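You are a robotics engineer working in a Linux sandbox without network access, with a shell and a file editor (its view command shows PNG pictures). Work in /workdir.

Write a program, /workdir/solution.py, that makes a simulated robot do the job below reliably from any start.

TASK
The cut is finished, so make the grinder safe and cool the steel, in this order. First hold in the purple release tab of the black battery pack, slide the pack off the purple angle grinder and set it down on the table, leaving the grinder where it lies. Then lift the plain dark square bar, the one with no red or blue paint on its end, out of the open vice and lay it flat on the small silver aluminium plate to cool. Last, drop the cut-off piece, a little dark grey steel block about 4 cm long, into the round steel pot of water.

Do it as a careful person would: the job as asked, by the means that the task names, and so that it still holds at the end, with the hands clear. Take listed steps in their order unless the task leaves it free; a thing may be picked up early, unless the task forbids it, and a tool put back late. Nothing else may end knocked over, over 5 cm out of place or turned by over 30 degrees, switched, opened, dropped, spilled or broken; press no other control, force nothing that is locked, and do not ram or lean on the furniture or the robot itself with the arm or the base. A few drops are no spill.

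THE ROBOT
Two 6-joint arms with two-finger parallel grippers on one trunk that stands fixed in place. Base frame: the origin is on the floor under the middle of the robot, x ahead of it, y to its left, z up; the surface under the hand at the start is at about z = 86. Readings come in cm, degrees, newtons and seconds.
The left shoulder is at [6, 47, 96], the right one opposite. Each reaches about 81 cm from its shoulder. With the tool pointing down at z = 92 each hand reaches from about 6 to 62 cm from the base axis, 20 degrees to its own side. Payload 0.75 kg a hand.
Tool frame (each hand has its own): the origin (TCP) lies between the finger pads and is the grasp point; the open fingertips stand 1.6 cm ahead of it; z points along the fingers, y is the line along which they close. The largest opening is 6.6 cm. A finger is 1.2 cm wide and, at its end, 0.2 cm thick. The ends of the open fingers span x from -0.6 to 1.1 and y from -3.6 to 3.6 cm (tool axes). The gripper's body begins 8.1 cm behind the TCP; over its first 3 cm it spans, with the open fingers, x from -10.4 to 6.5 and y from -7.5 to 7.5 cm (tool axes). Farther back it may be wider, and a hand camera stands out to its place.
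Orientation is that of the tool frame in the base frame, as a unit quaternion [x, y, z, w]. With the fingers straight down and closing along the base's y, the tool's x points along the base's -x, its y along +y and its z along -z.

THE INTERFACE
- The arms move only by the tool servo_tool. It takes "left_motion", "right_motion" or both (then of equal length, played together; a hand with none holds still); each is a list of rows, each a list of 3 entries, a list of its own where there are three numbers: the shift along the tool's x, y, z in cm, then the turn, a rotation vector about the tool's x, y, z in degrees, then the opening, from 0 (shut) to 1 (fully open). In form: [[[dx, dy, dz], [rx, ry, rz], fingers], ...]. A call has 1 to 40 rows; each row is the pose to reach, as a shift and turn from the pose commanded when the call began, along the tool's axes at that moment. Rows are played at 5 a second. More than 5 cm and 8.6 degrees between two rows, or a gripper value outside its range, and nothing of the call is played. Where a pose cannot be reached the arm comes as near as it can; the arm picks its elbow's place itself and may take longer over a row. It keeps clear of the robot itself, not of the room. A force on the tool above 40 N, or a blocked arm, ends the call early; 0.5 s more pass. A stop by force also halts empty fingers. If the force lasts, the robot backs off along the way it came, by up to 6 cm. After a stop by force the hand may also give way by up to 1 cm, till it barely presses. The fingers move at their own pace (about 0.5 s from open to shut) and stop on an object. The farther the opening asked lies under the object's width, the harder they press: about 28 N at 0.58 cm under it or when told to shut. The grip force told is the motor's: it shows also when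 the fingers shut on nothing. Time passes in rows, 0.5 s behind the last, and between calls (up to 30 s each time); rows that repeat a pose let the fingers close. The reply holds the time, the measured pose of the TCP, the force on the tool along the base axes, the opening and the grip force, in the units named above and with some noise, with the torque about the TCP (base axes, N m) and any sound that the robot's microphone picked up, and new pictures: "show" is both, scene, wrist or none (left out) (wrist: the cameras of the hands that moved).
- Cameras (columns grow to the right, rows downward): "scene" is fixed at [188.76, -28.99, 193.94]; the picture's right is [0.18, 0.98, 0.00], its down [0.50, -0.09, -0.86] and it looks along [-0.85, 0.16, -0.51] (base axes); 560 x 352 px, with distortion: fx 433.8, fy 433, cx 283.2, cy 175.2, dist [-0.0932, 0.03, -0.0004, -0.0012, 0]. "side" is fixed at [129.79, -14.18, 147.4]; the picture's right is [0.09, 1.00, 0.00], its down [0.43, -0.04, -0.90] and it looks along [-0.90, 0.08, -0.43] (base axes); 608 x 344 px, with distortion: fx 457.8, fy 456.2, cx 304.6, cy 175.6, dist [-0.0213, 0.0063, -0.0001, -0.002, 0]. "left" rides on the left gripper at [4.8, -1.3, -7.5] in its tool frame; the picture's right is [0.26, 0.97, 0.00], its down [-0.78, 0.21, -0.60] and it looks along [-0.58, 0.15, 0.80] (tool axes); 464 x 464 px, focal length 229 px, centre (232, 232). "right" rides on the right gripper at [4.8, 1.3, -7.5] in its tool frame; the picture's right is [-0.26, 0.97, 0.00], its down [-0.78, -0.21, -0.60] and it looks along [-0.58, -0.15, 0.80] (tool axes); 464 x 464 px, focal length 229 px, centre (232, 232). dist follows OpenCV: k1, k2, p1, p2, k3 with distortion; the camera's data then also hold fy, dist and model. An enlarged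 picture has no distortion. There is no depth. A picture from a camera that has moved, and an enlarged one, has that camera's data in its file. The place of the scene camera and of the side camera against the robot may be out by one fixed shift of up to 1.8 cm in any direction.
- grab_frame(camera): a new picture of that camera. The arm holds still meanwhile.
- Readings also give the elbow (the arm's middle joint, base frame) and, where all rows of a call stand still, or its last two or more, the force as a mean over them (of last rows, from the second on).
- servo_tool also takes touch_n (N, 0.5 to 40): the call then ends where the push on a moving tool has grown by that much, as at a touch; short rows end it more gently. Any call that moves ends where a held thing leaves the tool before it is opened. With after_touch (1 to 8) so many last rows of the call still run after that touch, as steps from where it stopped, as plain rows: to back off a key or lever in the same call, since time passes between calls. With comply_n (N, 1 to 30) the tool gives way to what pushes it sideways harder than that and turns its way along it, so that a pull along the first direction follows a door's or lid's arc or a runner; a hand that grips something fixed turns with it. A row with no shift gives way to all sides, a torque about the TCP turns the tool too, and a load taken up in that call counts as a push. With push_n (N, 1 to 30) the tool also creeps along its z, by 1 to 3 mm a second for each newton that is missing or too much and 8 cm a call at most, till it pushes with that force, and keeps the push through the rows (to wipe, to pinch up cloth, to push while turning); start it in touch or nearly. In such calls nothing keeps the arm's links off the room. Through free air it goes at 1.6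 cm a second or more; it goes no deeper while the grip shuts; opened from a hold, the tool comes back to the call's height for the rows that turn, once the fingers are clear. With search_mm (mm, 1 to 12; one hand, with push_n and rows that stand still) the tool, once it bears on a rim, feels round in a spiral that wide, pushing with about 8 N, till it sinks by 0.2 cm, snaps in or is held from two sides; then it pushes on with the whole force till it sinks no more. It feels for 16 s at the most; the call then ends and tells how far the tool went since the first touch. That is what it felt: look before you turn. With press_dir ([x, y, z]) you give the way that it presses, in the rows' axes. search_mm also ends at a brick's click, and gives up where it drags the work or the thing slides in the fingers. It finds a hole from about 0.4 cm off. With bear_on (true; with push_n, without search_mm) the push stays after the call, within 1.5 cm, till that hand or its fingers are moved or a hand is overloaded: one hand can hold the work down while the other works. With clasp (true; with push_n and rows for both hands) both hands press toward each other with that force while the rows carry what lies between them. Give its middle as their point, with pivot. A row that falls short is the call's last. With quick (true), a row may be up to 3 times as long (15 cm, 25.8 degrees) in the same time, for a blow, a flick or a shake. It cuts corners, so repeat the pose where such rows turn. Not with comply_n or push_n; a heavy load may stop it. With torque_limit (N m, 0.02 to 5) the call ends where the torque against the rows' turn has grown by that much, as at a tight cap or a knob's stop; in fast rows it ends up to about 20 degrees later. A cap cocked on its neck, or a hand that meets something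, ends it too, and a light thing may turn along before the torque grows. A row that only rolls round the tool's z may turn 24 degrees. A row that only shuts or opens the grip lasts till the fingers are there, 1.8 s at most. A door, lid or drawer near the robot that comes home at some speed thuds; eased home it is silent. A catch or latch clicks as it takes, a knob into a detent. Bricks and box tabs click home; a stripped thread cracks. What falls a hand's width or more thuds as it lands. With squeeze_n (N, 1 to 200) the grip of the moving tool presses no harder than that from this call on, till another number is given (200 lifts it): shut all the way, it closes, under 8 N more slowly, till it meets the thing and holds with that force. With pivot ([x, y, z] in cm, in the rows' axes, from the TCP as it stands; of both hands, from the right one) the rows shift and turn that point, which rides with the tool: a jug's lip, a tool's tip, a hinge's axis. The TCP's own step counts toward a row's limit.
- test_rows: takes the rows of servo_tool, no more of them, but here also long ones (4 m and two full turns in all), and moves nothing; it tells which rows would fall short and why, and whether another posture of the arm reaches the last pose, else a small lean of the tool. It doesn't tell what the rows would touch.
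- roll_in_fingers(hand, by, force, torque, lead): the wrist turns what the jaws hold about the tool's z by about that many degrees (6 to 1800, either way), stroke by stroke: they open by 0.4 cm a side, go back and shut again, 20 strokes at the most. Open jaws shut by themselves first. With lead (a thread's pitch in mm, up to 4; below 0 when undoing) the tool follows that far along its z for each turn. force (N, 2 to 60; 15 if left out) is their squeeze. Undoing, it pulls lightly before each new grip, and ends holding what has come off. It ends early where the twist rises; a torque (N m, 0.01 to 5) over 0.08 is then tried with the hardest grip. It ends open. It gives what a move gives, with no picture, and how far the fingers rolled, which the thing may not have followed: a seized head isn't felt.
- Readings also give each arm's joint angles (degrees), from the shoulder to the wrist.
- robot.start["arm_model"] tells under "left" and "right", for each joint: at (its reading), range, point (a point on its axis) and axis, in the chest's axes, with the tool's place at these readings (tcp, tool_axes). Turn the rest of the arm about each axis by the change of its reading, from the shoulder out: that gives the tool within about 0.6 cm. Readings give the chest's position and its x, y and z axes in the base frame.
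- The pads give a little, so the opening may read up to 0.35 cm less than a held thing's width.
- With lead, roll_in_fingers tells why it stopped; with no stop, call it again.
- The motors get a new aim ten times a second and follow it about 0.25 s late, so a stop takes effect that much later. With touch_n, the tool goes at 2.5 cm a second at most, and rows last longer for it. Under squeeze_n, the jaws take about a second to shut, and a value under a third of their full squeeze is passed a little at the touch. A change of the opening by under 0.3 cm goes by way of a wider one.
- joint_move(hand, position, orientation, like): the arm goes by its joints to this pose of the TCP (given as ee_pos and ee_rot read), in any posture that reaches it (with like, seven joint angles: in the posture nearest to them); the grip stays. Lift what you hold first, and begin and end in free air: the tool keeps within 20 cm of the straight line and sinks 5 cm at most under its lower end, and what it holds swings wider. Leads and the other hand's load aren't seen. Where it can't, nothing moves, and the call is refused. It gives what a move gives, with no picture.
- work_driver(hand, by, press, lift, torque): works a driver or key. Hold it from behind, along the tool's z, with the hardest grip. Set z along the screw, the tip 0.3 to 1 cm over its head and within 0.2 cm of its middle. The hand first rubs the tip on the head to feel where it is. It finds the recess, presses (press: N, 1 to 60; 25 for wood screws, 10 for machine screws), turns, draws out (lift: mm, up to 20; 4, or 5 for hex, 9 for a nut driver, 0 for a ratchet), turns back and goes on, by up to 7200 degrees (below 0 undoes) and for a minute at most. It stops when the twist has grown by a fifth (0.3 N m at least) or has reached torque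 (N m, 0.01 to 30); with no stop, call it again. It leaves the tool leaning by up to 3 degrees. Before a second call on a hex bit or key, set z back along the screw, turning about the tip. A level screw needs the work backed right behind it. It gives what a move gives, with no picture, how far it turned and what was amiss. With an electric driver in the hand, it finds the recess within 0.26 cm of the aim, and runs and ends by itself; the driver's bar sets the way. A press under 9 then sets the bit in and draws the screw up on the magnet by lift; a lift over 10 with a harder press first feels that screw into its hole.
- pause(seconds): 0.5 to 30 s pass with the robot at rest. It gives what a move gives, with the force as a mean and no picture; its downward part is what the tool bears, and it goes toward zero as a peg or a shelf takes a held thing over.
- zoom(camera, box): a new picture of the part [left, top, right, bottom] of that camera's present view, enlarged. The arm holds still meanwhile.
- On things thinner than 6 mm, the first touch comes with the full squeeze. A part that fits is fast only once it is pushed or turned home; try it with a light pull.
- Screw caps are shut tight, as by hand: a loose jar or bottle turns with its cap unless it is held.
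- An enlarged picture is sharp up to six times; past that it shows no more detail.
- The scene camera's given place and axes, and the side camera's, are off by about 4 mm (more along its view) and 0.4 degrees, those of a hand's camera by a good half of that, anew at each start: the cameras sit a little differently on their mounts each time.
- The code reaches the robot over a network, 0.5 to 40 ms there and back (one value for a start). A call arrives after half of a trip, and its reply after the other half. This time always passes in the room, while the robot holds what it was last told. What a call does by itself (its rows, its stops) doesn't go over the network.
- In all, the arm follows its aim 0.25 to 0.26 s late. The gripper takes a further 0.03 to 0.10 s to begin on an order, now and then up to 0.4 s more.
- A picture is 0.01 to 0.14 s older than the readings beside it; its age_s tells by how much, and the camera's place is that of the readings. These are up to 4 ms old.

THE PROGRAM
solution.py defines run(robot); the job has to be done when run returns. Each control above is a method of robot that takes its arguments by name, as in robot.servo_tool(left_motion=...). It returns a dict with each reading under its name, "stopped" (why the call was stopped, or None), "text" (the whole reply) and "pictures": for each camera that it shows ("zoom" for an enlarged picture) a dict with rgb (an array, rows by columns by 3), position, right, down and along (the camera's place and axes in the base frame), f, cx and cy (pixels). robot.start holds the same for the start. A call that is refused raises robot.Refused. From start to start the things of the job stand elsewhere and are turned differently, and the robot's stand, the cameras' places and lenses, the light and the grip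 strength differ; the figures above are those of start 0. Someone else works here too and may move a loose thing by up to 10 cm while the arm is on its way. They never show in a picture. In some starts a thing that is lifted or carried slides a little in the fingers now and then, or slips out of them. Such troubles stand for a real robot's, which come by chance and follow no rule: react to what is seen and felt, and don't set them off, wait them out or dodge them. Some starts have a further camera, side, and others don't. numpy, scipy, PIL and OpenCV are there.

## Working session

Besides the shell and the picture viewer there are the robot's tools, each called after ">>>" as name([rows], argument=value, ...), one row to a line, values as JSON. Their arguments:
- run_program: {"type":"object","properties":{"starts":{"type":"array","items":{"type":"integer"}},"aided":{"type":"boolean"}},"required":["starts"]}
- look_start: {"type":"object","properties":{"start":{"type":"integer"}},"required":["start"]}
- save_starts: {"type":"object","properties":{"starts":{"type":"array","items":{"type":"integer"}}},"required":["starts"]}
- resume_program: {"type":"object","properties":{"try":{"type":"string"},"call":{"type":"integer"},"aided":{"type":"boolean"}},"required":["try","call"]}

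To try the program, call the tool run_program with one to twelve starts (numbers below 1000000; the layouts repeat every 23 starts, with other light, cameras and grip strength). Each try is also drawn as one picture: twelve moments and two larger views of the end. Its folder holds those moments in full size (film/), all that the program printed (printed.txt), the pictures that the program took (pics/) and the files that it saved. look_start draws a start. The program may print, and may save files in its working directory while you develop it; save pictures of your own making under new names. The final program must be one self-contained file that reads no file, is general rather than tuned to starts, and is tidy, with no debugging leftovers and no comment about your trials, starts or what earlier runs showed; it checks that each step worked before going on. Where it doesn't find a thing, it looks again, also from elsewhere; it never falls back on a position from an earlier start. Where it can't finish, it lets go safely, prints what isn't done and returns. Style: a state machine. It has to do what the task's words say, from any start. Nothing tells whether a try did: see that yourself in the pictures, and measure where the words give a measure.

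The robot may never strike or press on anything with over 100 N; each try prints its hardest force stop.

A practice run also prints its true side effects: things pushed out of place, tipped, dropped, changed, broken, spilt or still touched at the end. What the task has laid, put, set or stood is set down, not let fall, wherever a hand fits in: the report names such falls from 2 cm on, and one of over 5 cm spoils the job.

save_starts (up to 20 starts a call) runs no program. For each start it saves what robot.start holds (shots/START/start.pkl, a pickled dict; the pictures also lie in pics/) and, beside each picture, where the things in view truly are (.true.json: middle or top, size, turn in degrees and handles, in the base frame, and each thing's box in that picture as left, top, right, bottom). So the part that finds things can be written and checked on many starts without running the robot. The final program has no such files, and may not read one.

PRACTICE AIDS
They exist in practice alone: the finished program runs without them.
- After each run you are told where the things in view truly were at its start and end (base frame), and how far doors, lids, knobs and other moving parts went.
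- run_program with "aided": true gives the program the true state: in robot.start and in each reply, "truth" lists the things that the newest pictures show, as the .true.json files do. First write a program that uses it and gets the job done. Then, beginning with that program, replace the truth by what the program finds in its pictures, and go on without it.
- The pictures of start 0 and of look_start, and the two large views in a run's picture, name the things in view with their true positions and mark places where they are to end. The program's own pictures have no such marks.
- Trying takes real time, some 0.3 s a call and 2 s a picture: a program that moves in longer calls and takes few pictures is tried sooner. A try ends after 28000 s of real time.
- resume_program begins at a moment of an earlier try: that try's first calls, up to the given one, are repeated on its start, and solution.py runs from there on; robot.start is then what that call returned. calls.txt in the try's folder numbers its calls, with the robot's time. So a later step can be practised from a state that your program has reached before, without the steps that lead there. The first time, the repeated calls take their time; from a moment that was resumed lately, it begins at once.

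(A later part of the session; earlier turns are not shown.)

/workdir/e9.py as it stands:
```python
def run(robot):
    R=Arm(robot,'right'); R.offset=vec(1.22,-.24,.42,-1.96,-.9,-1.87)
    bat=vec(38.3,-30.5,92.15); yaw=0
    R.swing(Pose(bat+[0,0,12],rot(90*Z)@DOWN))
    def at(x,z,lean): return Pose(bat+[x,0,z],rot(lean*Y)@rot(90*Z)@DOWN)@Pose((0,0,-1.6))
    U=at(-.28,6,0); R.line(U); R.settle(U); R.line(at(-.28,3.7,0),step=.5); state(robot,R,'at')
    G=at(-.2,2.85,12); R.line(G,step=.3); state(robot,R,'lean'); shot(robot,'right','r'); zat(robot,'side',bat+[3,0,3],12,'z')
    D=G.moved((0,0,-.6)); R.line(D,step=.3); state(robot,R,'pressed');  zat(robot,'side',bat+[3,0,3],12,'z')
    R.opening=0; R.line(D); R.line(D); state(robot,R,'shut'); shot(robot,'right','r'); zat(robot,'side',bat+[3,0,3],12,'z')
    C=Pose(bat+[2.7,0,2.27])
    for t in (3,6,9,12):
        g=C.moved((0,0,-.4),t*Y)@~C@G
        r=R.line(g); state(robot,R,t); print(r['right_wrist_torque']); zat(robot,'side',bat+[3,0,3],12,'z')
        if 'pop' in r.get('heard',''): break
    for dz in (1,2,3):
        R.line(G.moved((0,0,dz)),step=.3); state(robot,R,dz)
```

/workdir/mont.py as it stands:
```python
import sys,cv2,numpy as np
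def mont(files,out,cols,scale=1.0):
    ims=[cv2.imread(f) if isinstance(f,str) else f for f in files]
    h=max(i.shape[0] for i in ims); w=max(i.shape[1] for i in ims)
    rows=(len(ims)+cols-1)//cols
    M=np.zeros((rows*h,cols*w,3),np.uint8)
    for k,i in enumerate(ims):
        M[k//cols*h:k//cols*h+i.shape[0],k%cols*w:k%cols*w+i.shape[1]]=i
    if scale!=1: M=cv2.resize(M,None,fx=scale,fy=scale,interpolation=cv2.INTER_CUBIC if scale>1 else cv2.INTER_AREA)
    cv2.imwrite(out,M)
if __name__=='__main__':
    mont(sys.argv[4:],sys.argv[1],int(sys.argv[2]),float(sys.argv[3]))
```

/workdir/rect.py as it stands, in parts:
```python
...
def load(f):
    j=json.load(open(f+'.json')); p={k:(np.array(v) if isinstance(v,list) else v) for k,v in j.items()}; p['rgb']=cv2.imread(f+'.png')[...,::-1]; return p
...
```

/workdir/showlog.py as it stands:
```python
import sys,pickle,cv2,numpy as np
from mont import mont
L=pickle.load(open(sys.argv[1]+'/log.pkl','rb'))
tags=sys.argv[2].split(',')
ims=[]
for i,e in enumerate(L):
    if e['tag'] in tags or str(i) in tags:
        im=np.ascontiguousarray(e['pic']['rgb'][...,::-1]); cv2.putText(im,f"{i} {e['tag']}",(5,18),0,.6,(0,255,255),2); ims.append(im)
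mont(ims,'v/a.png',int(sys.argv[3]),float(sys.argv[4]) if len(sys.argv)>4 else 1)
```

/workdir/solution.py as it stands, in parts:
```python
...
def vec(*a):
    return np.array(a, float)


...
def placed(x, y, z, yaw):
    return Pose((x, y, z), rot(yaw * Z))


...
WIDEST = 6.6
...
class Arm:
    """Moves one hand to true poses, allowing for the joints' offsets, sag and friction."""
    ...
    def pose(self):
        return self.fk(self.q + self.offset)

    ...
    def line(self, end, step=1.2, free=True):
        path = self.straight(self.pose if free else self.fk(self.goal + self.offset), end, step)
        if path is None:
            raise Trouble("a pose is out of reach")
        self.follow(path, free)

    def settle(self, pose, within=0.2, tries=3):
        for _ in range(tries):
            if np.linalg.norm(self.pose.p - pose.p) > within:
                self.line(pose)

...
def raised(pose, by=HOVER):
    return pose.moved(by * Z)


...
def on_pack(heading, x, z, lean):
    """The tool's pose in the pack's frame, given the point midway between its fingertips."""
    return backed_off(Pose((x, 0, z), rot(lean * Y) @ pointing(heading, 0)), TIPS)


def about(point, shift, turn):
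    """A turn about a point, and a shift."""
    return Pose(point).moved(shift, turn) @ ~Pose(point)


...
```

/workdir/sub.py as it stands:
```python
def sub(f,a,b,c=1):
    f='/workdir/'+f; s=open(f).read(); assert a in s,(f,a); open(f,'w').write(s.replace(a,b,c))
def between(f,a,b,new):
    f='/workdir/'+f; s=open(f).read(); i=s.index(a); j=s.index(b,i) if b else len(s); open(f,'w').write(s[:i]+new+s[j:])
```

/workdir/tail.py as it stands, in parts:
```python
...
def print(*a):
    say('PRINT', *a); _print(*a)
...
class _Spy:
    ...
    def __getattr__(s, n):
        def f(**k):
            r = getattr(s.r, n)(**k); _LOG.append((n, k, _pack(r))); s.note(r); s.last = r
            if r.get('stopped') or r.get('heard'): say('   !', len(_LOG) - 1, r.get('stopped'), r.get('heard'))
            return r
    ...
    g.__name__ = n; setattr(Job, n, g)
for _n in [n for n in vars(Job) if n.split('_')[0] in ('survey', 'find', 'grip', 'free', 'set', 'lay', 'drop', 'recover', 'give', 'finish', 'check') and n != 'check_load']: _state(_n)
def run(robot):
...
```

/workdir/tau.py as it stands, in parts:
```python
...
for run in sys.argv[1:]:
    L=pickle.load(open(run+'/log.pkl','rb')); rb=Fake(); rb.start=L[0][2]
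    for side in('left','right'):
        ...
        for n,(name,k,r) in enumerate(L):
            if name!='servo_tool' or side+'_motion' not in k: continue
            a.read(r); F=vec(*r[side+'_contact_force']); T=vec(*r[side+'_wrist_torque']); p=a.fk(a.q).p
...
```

```bash
cd /workdir && sed -i "s/ and n != 'check_load'\]/ and n not in ('check_load', 'set_down')]/" tail.py && python - <<'E'
from sub import *
sub('tail.py',"        def f(**k):\n","        def f(**k):\n            if time.time() - _t0 > 1200: raise RuntimeError('dev time limit')\n")
import pickle,glob
for d in sorted(glob.glob('runs/01[78]*')):
    L=pickle.load(open(d+'/log.pkl','rb'))
    k=[i for i,e in enumerate(L) if 'click' in str(e[2].get('heard'))][0]
    print(d,[(e[2]['right_grip_force'],e[2]['right_gripper_width'],e[2]['right_wrist_torque'][1]) for e in L[k:k+5] if e[0]=='servo_tool'])
E
grep -h "##" runs/01[13]_start0/printed.txt runs/009_start0/printed.txt | cut -c1-200 | head -40
```

```text
runs/017_start0 [(28.2, 5.53, -1.61), (28.0, 5.63, -2.34), (28.3, 5.58, -0.88), (28.2, 5.58, 0.19)]
runs/018_start1 [(21.7, 5.51, -0.03), (22.4, 5.6, -1.87), (22.0, 5.71, -1.46), (21.9, 5.78, -1.45), (22.2, 5.81, -1.41)]
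runs/018_start11 [(23.6, 5.53, -1.38), (25.0, 5.67, -1.97), (23.6, 5.67, -0.64), (24.1, 5.6, -0.01)]
runs/018_start12 [(24.3, 5.55, -0.58), (25.2, 5.62, -1.89), (25.1, 5.62, -0.83), (24.7, 5.59, -0.19)]
runs/018_start14 [(26.8, 5.59, -0.52), (26.7, 5.65, -2.11), (27.2, 5.64, -0.81), (27.1, 5.57, 0.3)]
runs/018_start21 [(32.8, 5.55, -0.46), (33.2, 5.62, -2.35), (33.0, 5.61, -0.85), (31.3, 5.51, -0.34)]
runs/018_start3 [(26.0, 5.54, -1.5), (26.2, 5.63, -2.15), (25.8, 5.63, -0.95), (25.9, 5.58, -0.2)]
  ## shut tcp [ 38.08 -30.44  97.03] [ 0.05 -0.13  0.15] F [7.4, 0.5, 9.6] pack [38.2, -30.5, 92.1] 0.0 0 gr [52.3, -34.7, 90.8] [86.0, 95.6] tab 13.9
  ## 2 tcp [ 37.75 -30.64  97.71] [-0.95  1.6   0.28] F [-13.3, -9.0, -19.8] pack [37.8, -30.7, 92.8] 0.0 1 gr [51.9, -34.9, 91.1] [86.0, 96.3] tab 14.0
  ## down tcp [ 38.01 -30.28  97.5 ] [ 0.16  0.71 -0.58] F [14.2, 8.1, -8.3] pack [38.1, -30.3, 92.5] -1.0 1 gr [52.1, -34.7, 91.0] [85.9, 96.1] tab 14.0
  ## 3 tcp [ 38.09 -30.49  99.19] [-0.51  1.82 -0.53] F [4.6, 3.2, -28.0] pack [37.9, -30.6, 94.2] 0.0 4 gr [51.9, -34.8, 91.8] [85.9, 97.8] tab 12.6
  ## down tcp [ 38.15 -30.19  98.48] [ 0.57 -1.1  -0.55] F [15.9, 10.3, -7.5] pack [38.1, -30.3, 93.3] -1.0 2 gr [52.1, -34.7, 91.4] [85.9, 96.9] tab 14.0
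  ## 5 tcp [ 38.01 -30.48 104.24] [ 1.4  -3.15 -0.14] F [2.3, 1.8, -7.5] pack [37.5, -30.5, 92.1] 0.0 0 gr [51.5, -34.8, 90.8] [86.0, 95.6] tab -0.0
  ## down tcp [ 38.01 -30.52 104.31] [ 1.36 -3.29 -0.13] F [4.9, 1.7, 2.7] pack [37.5, -30.5, 92.1] 0.0 0 gr [51.5, -34.8, 90.8] [86.0, 95.6] tab -0.0
  ## at tcp [ 38.76 -30.44  98.04] [1.1  9.81 0.33] F [0.1, -1.2, 3.7] pack [38.3, -30.5, 92.1] 0.0 0 gr [52.4, -34.7, 90.8] [86.0, 95.6] tab -0.0
  ## pressed tcp [ 38.74 -30.38  98.1 ] [1.44 8.98 0.39] F [-1.1, 0.1, 1.9] pack [38.3, -30.5, 92.1] 0.0 0 gr [52.4, -34.7, 90.8] [86.0, 95.6] tab -0.0
  ## shut tcp [ 38.57 -30.41  98.22] [1.68 9.19 0.16] F [-0.6, -0.7, 3.1] pack [38.3, -30.5, 92.1] 0.0 0 gr [52.5, -34.7, 90.8] [86.0, 95.6] tab 0.1
  ## 3 tcp [ 38.69 -30.35  98.09] [ 1.48 12.74  0.18] F [-21.4, -8.3, 14.3] pack [38.4, -30.5, 92.1] 0.0 0 gr [52.5, -34.7, 90.8] [86.0, 95.6] tab -0.0
  ## 6 tcp [ 38.75 -30.34  97.92] [ 1.16 15.59  0.25] F [-0.4, -0.4, 1.1] pack [38.4, -30.5, 92.1] 0.0 0 gr [52.5, -34.7, 90.8] [86.0, 95.6] tab -0.0
  ## 9 tcp [ 38.88 -30.37  97.85] [ 1.16 18.95  0.08] F [-17.7, -6.8, 10.0] pack [38.4, -30.5, 92.1] 0.0 0 gr [52.5, -34.7, 90.8] [86.0, 95.6] tab -0.0
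  ## 12 tcp [ 38.96 -30.3   97.54] [ 0.96 22.97  0.27] F [-20.3, -8.5, 21.8] pack [38.4, -30.5, 92.1] 0.0 0 gr [52.5, -34.7, 90.8] [86.0, 95.6] tab -0.0
  ## 1 tcp [ 38.65 -30.33  98.04] [ 0.65 11.81  0.08] F [11.3, 3.3, 29.1] pack [38.4, -30.5, 92.1] 0.0 0 gr [52.5, -34.7, 90.8] [86.0, 95.6] tab 2.4
  ## 2 tcp [ 38.63 -30.32  98.03] [ 0.13 11.61  0.15] F [-2.4, -0.7, 5.0] pack [38.4, -30.5, 92.1] 0.0 0 gr [52.5, -34.7, 90.8] [86.0, 95.6] tab 2.4
  ## 3 tcp [ 38.3  -30.7   98.21] [-1.3  13.48  0.64] F [-14.2, -6.8, -18.2] pack [38.0, -31.0, 92.2] 1.0 0 gr [52.2, -35.0, 90.8] [86.0, 95.7] tab -0.0
  ## shut tcp [ 38.11 -30.53  96.98] [-0.03 -0.18  0.08] F [2.1, 0.8, 6.2] [-0.19, 0.87, 0.07] pack [38.2, -30.5, 92.1] 0.0 0 gr [52.3, -34.7, 90.8] [86.0, 95.6] tab 13.7
  ## 0.3 tcp [ 37.92 -30.59  97.13] [-0.27  0.49  0.15] F [-3.3, -3.7, -22.2] [0.35, -0.09, 0.17] pack [38.0, -30.6, 92.3] 0.0 0 gr [52.1, -34.8, 90.9] [86.0, 95.8] tab 14.0
  ## 0.6 tcp [ 37.88 -30.43  97.54] [-0.23  0.62 -0.27] F [6.1, 1.9, -16.4] [-0.2, 1.24, -0.03] pack [37.9, -30.4, 92.7] 0.0 1 gr [52.0, -34.7, 91.1] [86.0, 96.2] tab 14.0
  ## 0.9 tcp [ 38.05 -30.41  97.96] [-0.09  0.36 -0.17] F [-2.0, 0.7, -25.5] [0.31, 0.58, -0.03] pack [38.0, -30.5, 93.0] 0.0 2 gr [52.1, -34.7, 91.2] [85.9, 96.5] tab 13.3
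  ## 1.2 tcp [ 38.13 -30.55  98.37] [ 0.05 -0.13  0.05] F [5.8, 0.2, -26.1] [0.09, 0.6, 0.07] pack [38.1, -30.5, 93.4] 0.0 3 gr [52.2, -34.7, 91.4] [85.9, 97.0] tab 11.8
  ## (0, 1, 0) tcp [ 38.13 -30.58  98.73] [0.18 0.27 0.18] F [-13.1, -6.4, -23.5] [0.08, 0.53, 0.08] pack [38.0, -30.6, 93.7] 0.0 3 gr [52.1, -34.8, 91.6] [85.9, 97.3] tab 11.5
  ## (0, 2, 0) tcp [ 38.31 -30.48  99.  ] [ 0.21  1.07 -0.1 ] F [-18.3, -9.2, -17.7] [0.0, -0.38, -0.08] pack [38.1, -30.4, 94.1] 0.0 4 gr [52.1, -34.7, 91.8] [85.9, 97.7] tab 11.8
  ## (0, 3, 0) tcp [ 38.27 -30.25  98.87] [ 0.56  3.02 -0.24] F [-22.0, -9.0, -14.1] [0.38, -0.66, -0.26] pack [38.1, -30.2, 93.8] -1.0 3 gr [52.1, -34.6, 91.6] [85.9, 97.4] tab 14.0
  ## (0, 4, 0) tcp [ 38.43 -30.27  98.88] [ 0.18  3.61 -0.1 ] F [-23.2, -7.8, -12.5] [0.34, -0.93, -0.27] pack [38.3, -30.3, 93.8] -1.0 3 gr [52.2, -34.6, 91.6] [85.9, 97.4] tab 14.0
  ## (0, 2, 0) tcp [ 38.55 -30.49  98.14] [0.  2.4 0.3] F [16.9, 9.2, -5.9] [-0.11, 0.23, -0.08] pack [38.5, -30.5, 93.1] 0.0 2 gr [52.6, -34.7, 91.3] [85.9, 96.6] tab 14.0
  ## (0, 0, 0) tcp [ 38.21 -30.69  97.64] [-0.31  0.81  0.53] F [25.2, 9.3, -11.8] [0.08, 1.15, 0.08] pack [38.3, -30.7, 92.5] 0.0 1 gr [52.4, -34.8, 91.0] [86.0, 96.0] tab 14.0
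  ## (0, -1, 0) tcp [ 37.83 -30.48  98.19] [-0.35 -0.8  -0.06] F [25.3, 10.7, -12.7] [-0.07, 1.3, 0.11] pack [37.9, -30.5, 93.0] 0.0 2 gr [51.9, -34.7, 91.2] [85.9, 96.5] tab 14.0
  ## (0, -2, 0) tcp [ 37.79 -30.41  98.36] [-0.31 -2.27 -0.27] F [22.1, 10.4, -12.4] [-0.23, 1.1, 0.05] pack [37.9, -30.4, 93.0] 0.0 2 gr [51.9, -34.7, 91.3] [85.9, 96.6] tab 14.0
  ## (0, -3, 0) tcp [ 37.75 -30.54  98.3 ] [-0.13 -3.2  -0.06] F [21.6, 9.8, -10.4] [-0.04, 1.17, -0.02] pack [37.8, -30.5, 92.9] 0.0 2 gr [51.9, -34.7, 91.2] [85.9, 96.5] tab 14.0
  ## (0, 0, 0) tcp [ 37.89 -30.58  99.14] [ 0.49 -1.6   0.13] F [-16.1, -8.4, -17.7] [0.07, -0.37, -0.07] pack [37.8, -30.5, 93.8] 0.0 3 gr [51.8, -34.7, 91.6] [85.9, 97.4] tab 14.0
  ## (2, 1, 0) tcp [ 38.01 -30.44  98.57] [ 2.23  0.92 -0.06] F [-19.8, -6.4, -15.1] [0.08, -0.66, -0.13] pack [38.0, -30.4, 93.0] 0.0 2 gr [52.0, -34.6, 91.2] [85.9, 96.5] tab 14.0
  ## (-2, 1, 0) tcp [ 38.12 -30.26  98.44] [-1.76  1.39 -0.35] F [-18.8, -9.6, -14.9] [0.54, -0.52, -0.2] pack [38.1, -30.3, 92.9] 0.0 1 gr [52.1, -34.6, 91.2] [85.9, 96.4] tab 14.0
  ## (0, 1, 2) tcp [ 38.41 -30.66  98.2 ] [-0.53  1.26  0.93] F [17.1, 7.8, -6.9] [-0.4, 0.15, -0.38] pack [38.4, -30.7, 92.7] 1.0 1 gr [52.5, -34.7, 91.1] [86.0, 96.1] tab 14.0
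  ## (0, 1, -2) tcp [ 38.33 -30.41  98.12] [-0.14  0.89  0.38] F [23.4, 8.4, -10.1] [-0.29, 0.34, 0.31] pack [38.4, -30.4, 92.5] 0.0 1 gr [52.5, -34.6, 91.0] [85.9, 96.0] tab 14.0
  ## (0, 0, 0) tcp [ 38.02 -30.44  98.08] [-0.22  0.18  0.08] F [23.7, 9.8, -10.8] [-0.09, 0.86, 0.28] pack [38.1, -30.4, 92.5] 0.0 1 gr [52.2, -34.6, 91.0] [86.0, 96.0] tab 14.0
```

```bash
cd /workdir && python showlog.py runs/014_start0 z 3 0.8
```

```text
(no output)
```

View /workdir/v/a.png

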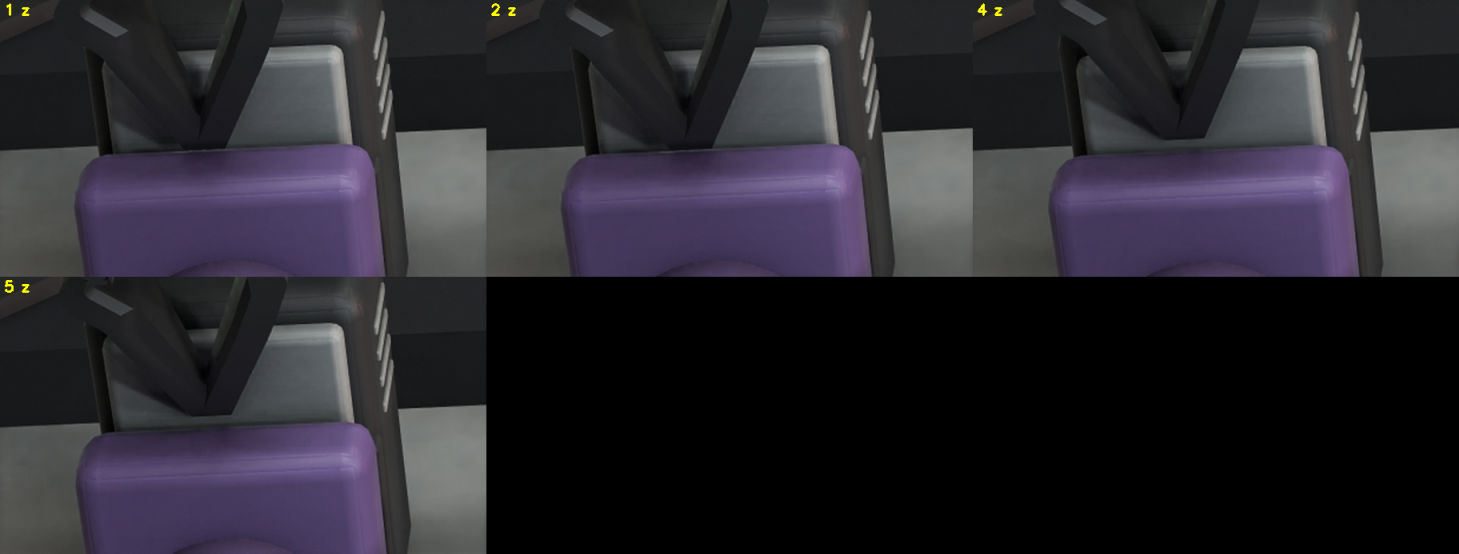

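```bash
cd /workdir && cat > e11.py <<'E'
import pickle
np.set_printoptions(precision=2,suppress=True,linewidth=200)
_f=open('out.txt','w')
def say(*a): _f.write(' '.join(map(str,a))+'\n'); _f.flush()
class Rb:
    def __init__(s,robot):
        s.r=robot; s.start=dict(robot.start); s.S=200
        if 'arm_model' not in s.start: s.start['arm_model']=MODEL
    def servo_tool(s,**k):
        s.last=s.r.servo_tool(squeeze_n=s.S,**k); return s.last
def run(robot):
    rb=Rb(robot); a=Arm(rb,'right'); a.offset=vec(0.23,-0.02,0.05,0.97,-0.03,-3.07)
    seat=placed(37.97,-30.43,86.85,0.2); astride=seat@on_pack(90,-.28,9,0)
    def go(p,step=.4,free=False):
        try: a.line(p,step,free)
        except Trouble as t: say('   stop',str(t)[:90])
        log.append(f"[{a.pose.p[2]-p.p[2]:.2f} Fz{rb.last['right_contact_force'][2]:.0f} w{a.width} {rb.last.get('heard','')}]")
        return 'pop' in a.heard
    def grip(o):
        try: a.grip(o); a.grip(o)
        except Trouble as t: say('   stop',str(t)[:90])
        log.append(f"<Fz{rb.last['right_contact_force'][2]:.0f} w{a.width} g{rb.last['right_grip_force']} {a.heard}>")
    def hold(lean): return on_pack(90,-.2,7.46+3.3*np.sin(np.radians(lean)),lean)
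    def trial(lean,press,moves):
        H=hold(lean); go(raised(seat@H,-press),.3); a.heard=''; grip(0)
        for (roll,more,dz) in moves:
            if go(seat@about((2.7,-.6*np.sign(roll),7.57),dz*Z,(roll,more,0))@H): break
        popped='pop' in a.heard
        if popped: go(raised(seat@H,-.5))
        grip(WIDEST); go(astride,.5,True); a.settle(astride,.15,2)
        return popped
    for name,args in METHODS:
        for S in SQUEEZES:
            rb.S=S; log=[]; p=trial(*args); say(name,S,'POP' if p else '-',*log)
            if p:
                t={t['name']:t for t in robot.grab_frame(camera='right')['truth']}; say('    ',t['battery pack']['centre'],t['battery pack']['tilt'],t['angle grinder']['centre'])
                break
SQUEEZES=(11,14,17,20,200)
METHODS=[('preload',(12,.8,[(0,0,0),(0,0,.6)])),('roll',(12,.3,[(4,2,-.3),(8,4,-.3),(12,6,-.3)])),('lean8',(8,.3,[(0,3,-.3),(0,6,-.3),(0,9,-.3)]))]
E
cat > exp.sh <<'E'
cd /workdir; cat src/[a-z]_*.py > solution.py; python -c "
import pickle; print('MODEL =',pickle.load(open('shots/$2/start.pkl','rb'))['arm_model'])" >> solution.py; cat $1 >> solution.py; python -m py_compile solution.py
E
bash exp.sh e11.py 1; sed -n 13,17p runs/018_start1/calls.txt | cut -c1-150
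```

```text
13 48.6 s servo_tool
14 49.7 s servo_tool
15 51.6 s servo_tool
16 55.8 s servo_tool
17 57.7 s servo_tool
```

>>> resume_program(try="018_start1", call=15, aided=true)

```text
start 1: the program ran to its end; ended at 356 s after 139 calls; force stops 0; side effects: none; picture: runs/019_start1/film.png
truly, at the start (base frame, cm): angle grinder middle [52.4, -34.7, 90.8], turned 0.0 degrees; square steel bar middle [47.6, -7.5, 95.1], turned 90.0 degrees; aluminium coupon middle [53.0, 28.3, 86.2], turned -53.0 degrees; steel sample middle [30.8, 10.0, 86.6], turned 132.0 degrees; quench pot middle [33.0, -10.0, 92.5], turned 90.0 degrees; battery release tab middle [35.5, -30.5, 96.2], turned to -0.0 degrees (shut 0.0, open 14.0); battery pack middle [38.3, -30.5, 92.1], turned 0.0 degrees; ear defenders middle [40.0, 60.0, 90.1], turned 90.0 degrees; vice jaw middle [54.0, -10.0, 92.5], slid to 3.0 (shut 0.0, open 3.2)
truly, at the end (base frame, cm): angle grinder middle [52.5, -35.2, 90.8], turned 2.0 degrees; square steel bar middle [47.6, -7.5, 95.1], turned 90.0 degrees; aluminium coupon middle [53.0, 28.3, 86.2], turned -53.0 degrees; steel sample middle [30.8, 10.0, 86.6], turned 132.0 degrees; quench pot middle [33.0, -10.0, 92.5], turned 90.0 degrees; battery release tab middle [35.5, -31.5, 96.2], turned to -0.0 degrees (shut 0.0, open 14.0); battery pack middle [38.3, -31.4, 92.1], turned 2.0 degrees; vice jaw middle [54.0, -10.0, 92.5], slid to 3.0 (shut 0.0, open 3.2); cut-off disc middle [65.4, -30.6, 94.3], turned to -0.0 degrees (shut 0.0, open 360.0); ear defenders middle [40.0, 60.0, 90.1], turned 90.0 degrees; vice screw handle middle [65.0, -10.0, 91.6], turned to 2700.0 degrees (shut 0.0, open 2880.0)
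truly, parts that move: battery release tab turns from 0 (shut) to 14 (open) degrees: -0 at the start, -0 to 14 on the way, -0 at the end; vice jaw slides from 0 (shut) to 32 (open) mm: 30 at the start, 30 to 30 on the way, 30 at the end; cut-off disc turns from 0 (shut) to 360 (open) degrees: 0 at the start, 0 to 0 on the way, -0 at the end; vice screw handle turns from 0 (shut) to 2880 (open) degrees: 2700 at the start, 2700 to 2700 on the way, 2700 at the end
```

```bash
cd /workdir && cat $(ls -d runs/* | tail -1)/out.txt
```

```text
preload 11 - [0.91 Fz18 w6.38 ] <Fz20 w5.53 g9.9 click> [0.10 Fz-8 w5.58 ] [-0.39 Fz-10 w5.58 ] <Fz-4 w6.59 g0.1 click> [-0.99 Fz2 w6.59 ]
preload 14 - [0.88 Fz8 w6.44 ] <Fz9 w5.53 g12.5 click> [0.04 Fz-17 w5.56 ] [-0.19 Fz-18 w5.55 ] <Fz-7 w6.62 g0.1 click> [-0.11 Fz2 w6.62 ]
preload 17 - [0.89 Fz9 w6.53 ] <Fz14 w5.53 g15.5 click> [0.11 Fz-15 w5.53 ] [-0.14 Fz-17 w5.55 ] <Fz-7 w6.58 g0.1 click> [-0.08 Fz2 w6.58 ]
preload 20 - [0.91 Fz9 w6.47 ] <Fz10 w5.55 g21.8 click> [0.22 Fz-16 w5.56 ] [0.04 Fz-18 w5.52 ] <Fz-4 w6.6 g0.0 click> [-0.09 Fz2 w6.6 ]
preload 200 - [0.87 Fz8 w6.51 ] <Fz12 w5.54 g22.0 click> [0.06 Fz-15 w5.55 ] [-0.17 Fz-19 w5.54 ] <Fz-7 w6.63 g0.0 click> [-0.06 Fz2 w6.63 ]
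roll 11 - [0.46 Fz2 w6.54 ] <Fz1 w5.57 g9.4 click> [0.40 Fz1 w5.61 ] [0.46 Fz-0 w5.74 ] [0.50 Fz4 w5.77 ] <Fz6 w6.49 g0.1 click> [-0.02 Fz1 w6.61 ]
roll 14 - [0.48 Fz1 w6.52 ] <Fz8 w5.56 g13.6 click> [0.37 Fz4 w5.6 ] [0.49 Fz-1 w5.7 ] [0.52 Fz2 w5.75 ] <Fz6 w6.5 g0.1 click> [-0.03 Fz3 w6.59 ]
roll 17 - [0.46 Fz2 w6.56 ] <Fz4 w5.52 g14.4 click> [0.34 Fz3 w5.6 ] [0.44 Fz-1 w5.67 ] [0.47 Fz-1 w5.74 ] <Fz7 w6.47 g0.0 click> [0.06 Fz1 w6.58 ]
roll 20 - [0.48 Fz3 w6.55 ] <Fz3 w5.55 g21.9 click> [0.39 Fz0 w5.59 ] [0.43 Fz2 w5.65 ] [0.51 Fz2 w5.72 ] <Fz7 w6.46 g0.0 click> [-0.12 Fz1 w6.58 ]
roll 200 - [0.46 Fz3 w6.5 ] <Fz2 w5.5 g21.9 click> [0.40 Fz0 w5.62 ] [0.45 Fz5 w5.67 ] [0.49 Fz4 w5.74 ] <Fz8 w6.44 g0.1 click> [-0.02 Fz2 w6.62 ]
lean8 11 - [0.44 Fz3 w6.55 ] <Fz5 w5.52 g9.3 click> [0.34 Fz0 w5.52 ] [0.41 Fz0 w5.64 ] [0.41 Fz2 w5.73 ] <Fz7 w6.44 g0.0 click> [-0.21 Fz1 w6.6 ]
lean8 14 - [0.44 Fz2 w6.53 ] <Fz2 w5.46 g11.7 click> [0.37 Fz-1 w5.53 ] [0.42 Fz1 w5.6 ] [0.42 Fz2 w5.73 ] <Fz6 w6.46 g0.1 click> [-0.09 Fz2 w6.58 ]
lean8 17 - [0.39 Fz0 w6.54 ] <Fz-1 w5.44 g14.4 click> [0.38 Fz-1 w5.52 ] [0.40 Fz-1 w5.59 ] [0.38 Fz0 w5.72 ] <Fz8 w6.4 g0.2 click> [-0.08 Fz1 w6.61 ]
lean8 20 - [0.40 Fz0 w6.57 ] <Fz4 w5.43 g21.5 click> [0.36 Fz-1 w5.5 ] [0.42 Fz-2 w5.6 ] [0.44 Fz-1 w5.7 ] <Fz5 w6.48 g0.1 click> [-0.04 Fz1 w6.58 ]
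lean8 200 - [0.45 Fz2 w6.55 ] <Fz2 w5.38 g21.8 click> [0.35 Fz-3 w5.5 ] [0.38 Fz-3 w5.61 ] [0.41 Fz0 w5.75 ] <Fz6 w6.45 g0.1 click> [0.01 Fz2 w6.61 ]
```

```bash
cd /workdir; ls; ls src; wc -l src/*; cat build.sh; cat exp.sh; ls runs 2>/dev/null | tail -30
```

```text
__pycache__
arm0.py
brief.py
build.sh
calib.py
dev.py
dumptruth.py
e1.py
e10.py
e11.py
e2.py
e3.py
e4.py
e5.py
e6.py
e7.py
e8.py
e9.py
errmodel.py
exp.sh
explib.py
fingers.py
fit0.pkl
fit1.pkl
fitdev.py
fitdims.py
fitgive.py
kin.py
lib.py
model0.py
mont.py
pics
reach.py
rect.py
runs
sfm.py
shots
showlog.py
solution.py
src
start0
sub.py
t1.py
t2.py
t3.py
t4.py
tail.py
tau.py
v
a_geom.py
b_things.py
c_vision.py
d_arm.py
e_world.py
f_plan.py
g_look.py
h_job.py
  173 src/a_geom.py
   74 src/b_things.py
  175 src/c_vision.py
  186 src/d_arm.py
  214 src/e_world.py
  170 src/f_plan.py
  151 src/g_look.py
  279 src/h_job.py
 1422 total
#!/bin/bash
cd /workdir; cat src/[a-z]_*.py > solution.py; [ "$1" = final ] || cat tail.py >> solution.py; python -m py_compile solution.py
cd /workdir; cat src/[a-z]_*.py > solution.py; python -c "
import pickle; print('MODEL =',pickle.load(open('shots/$2/start.pkl','rb'))['arm_model'])" >> solution.py; cat $1 >> solution.py; python -m py_compile solution.py
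003_start11
004_start0
005_start0
006_start2
007_start0
008_start0
009_start0
010_start20
011_start0
012_start20
013_start0
014_start0
015_start0
016_start0
017_start0
018_start1
018_start11
018_start12
018_start14
018_start21
018_start3
019_start1
```

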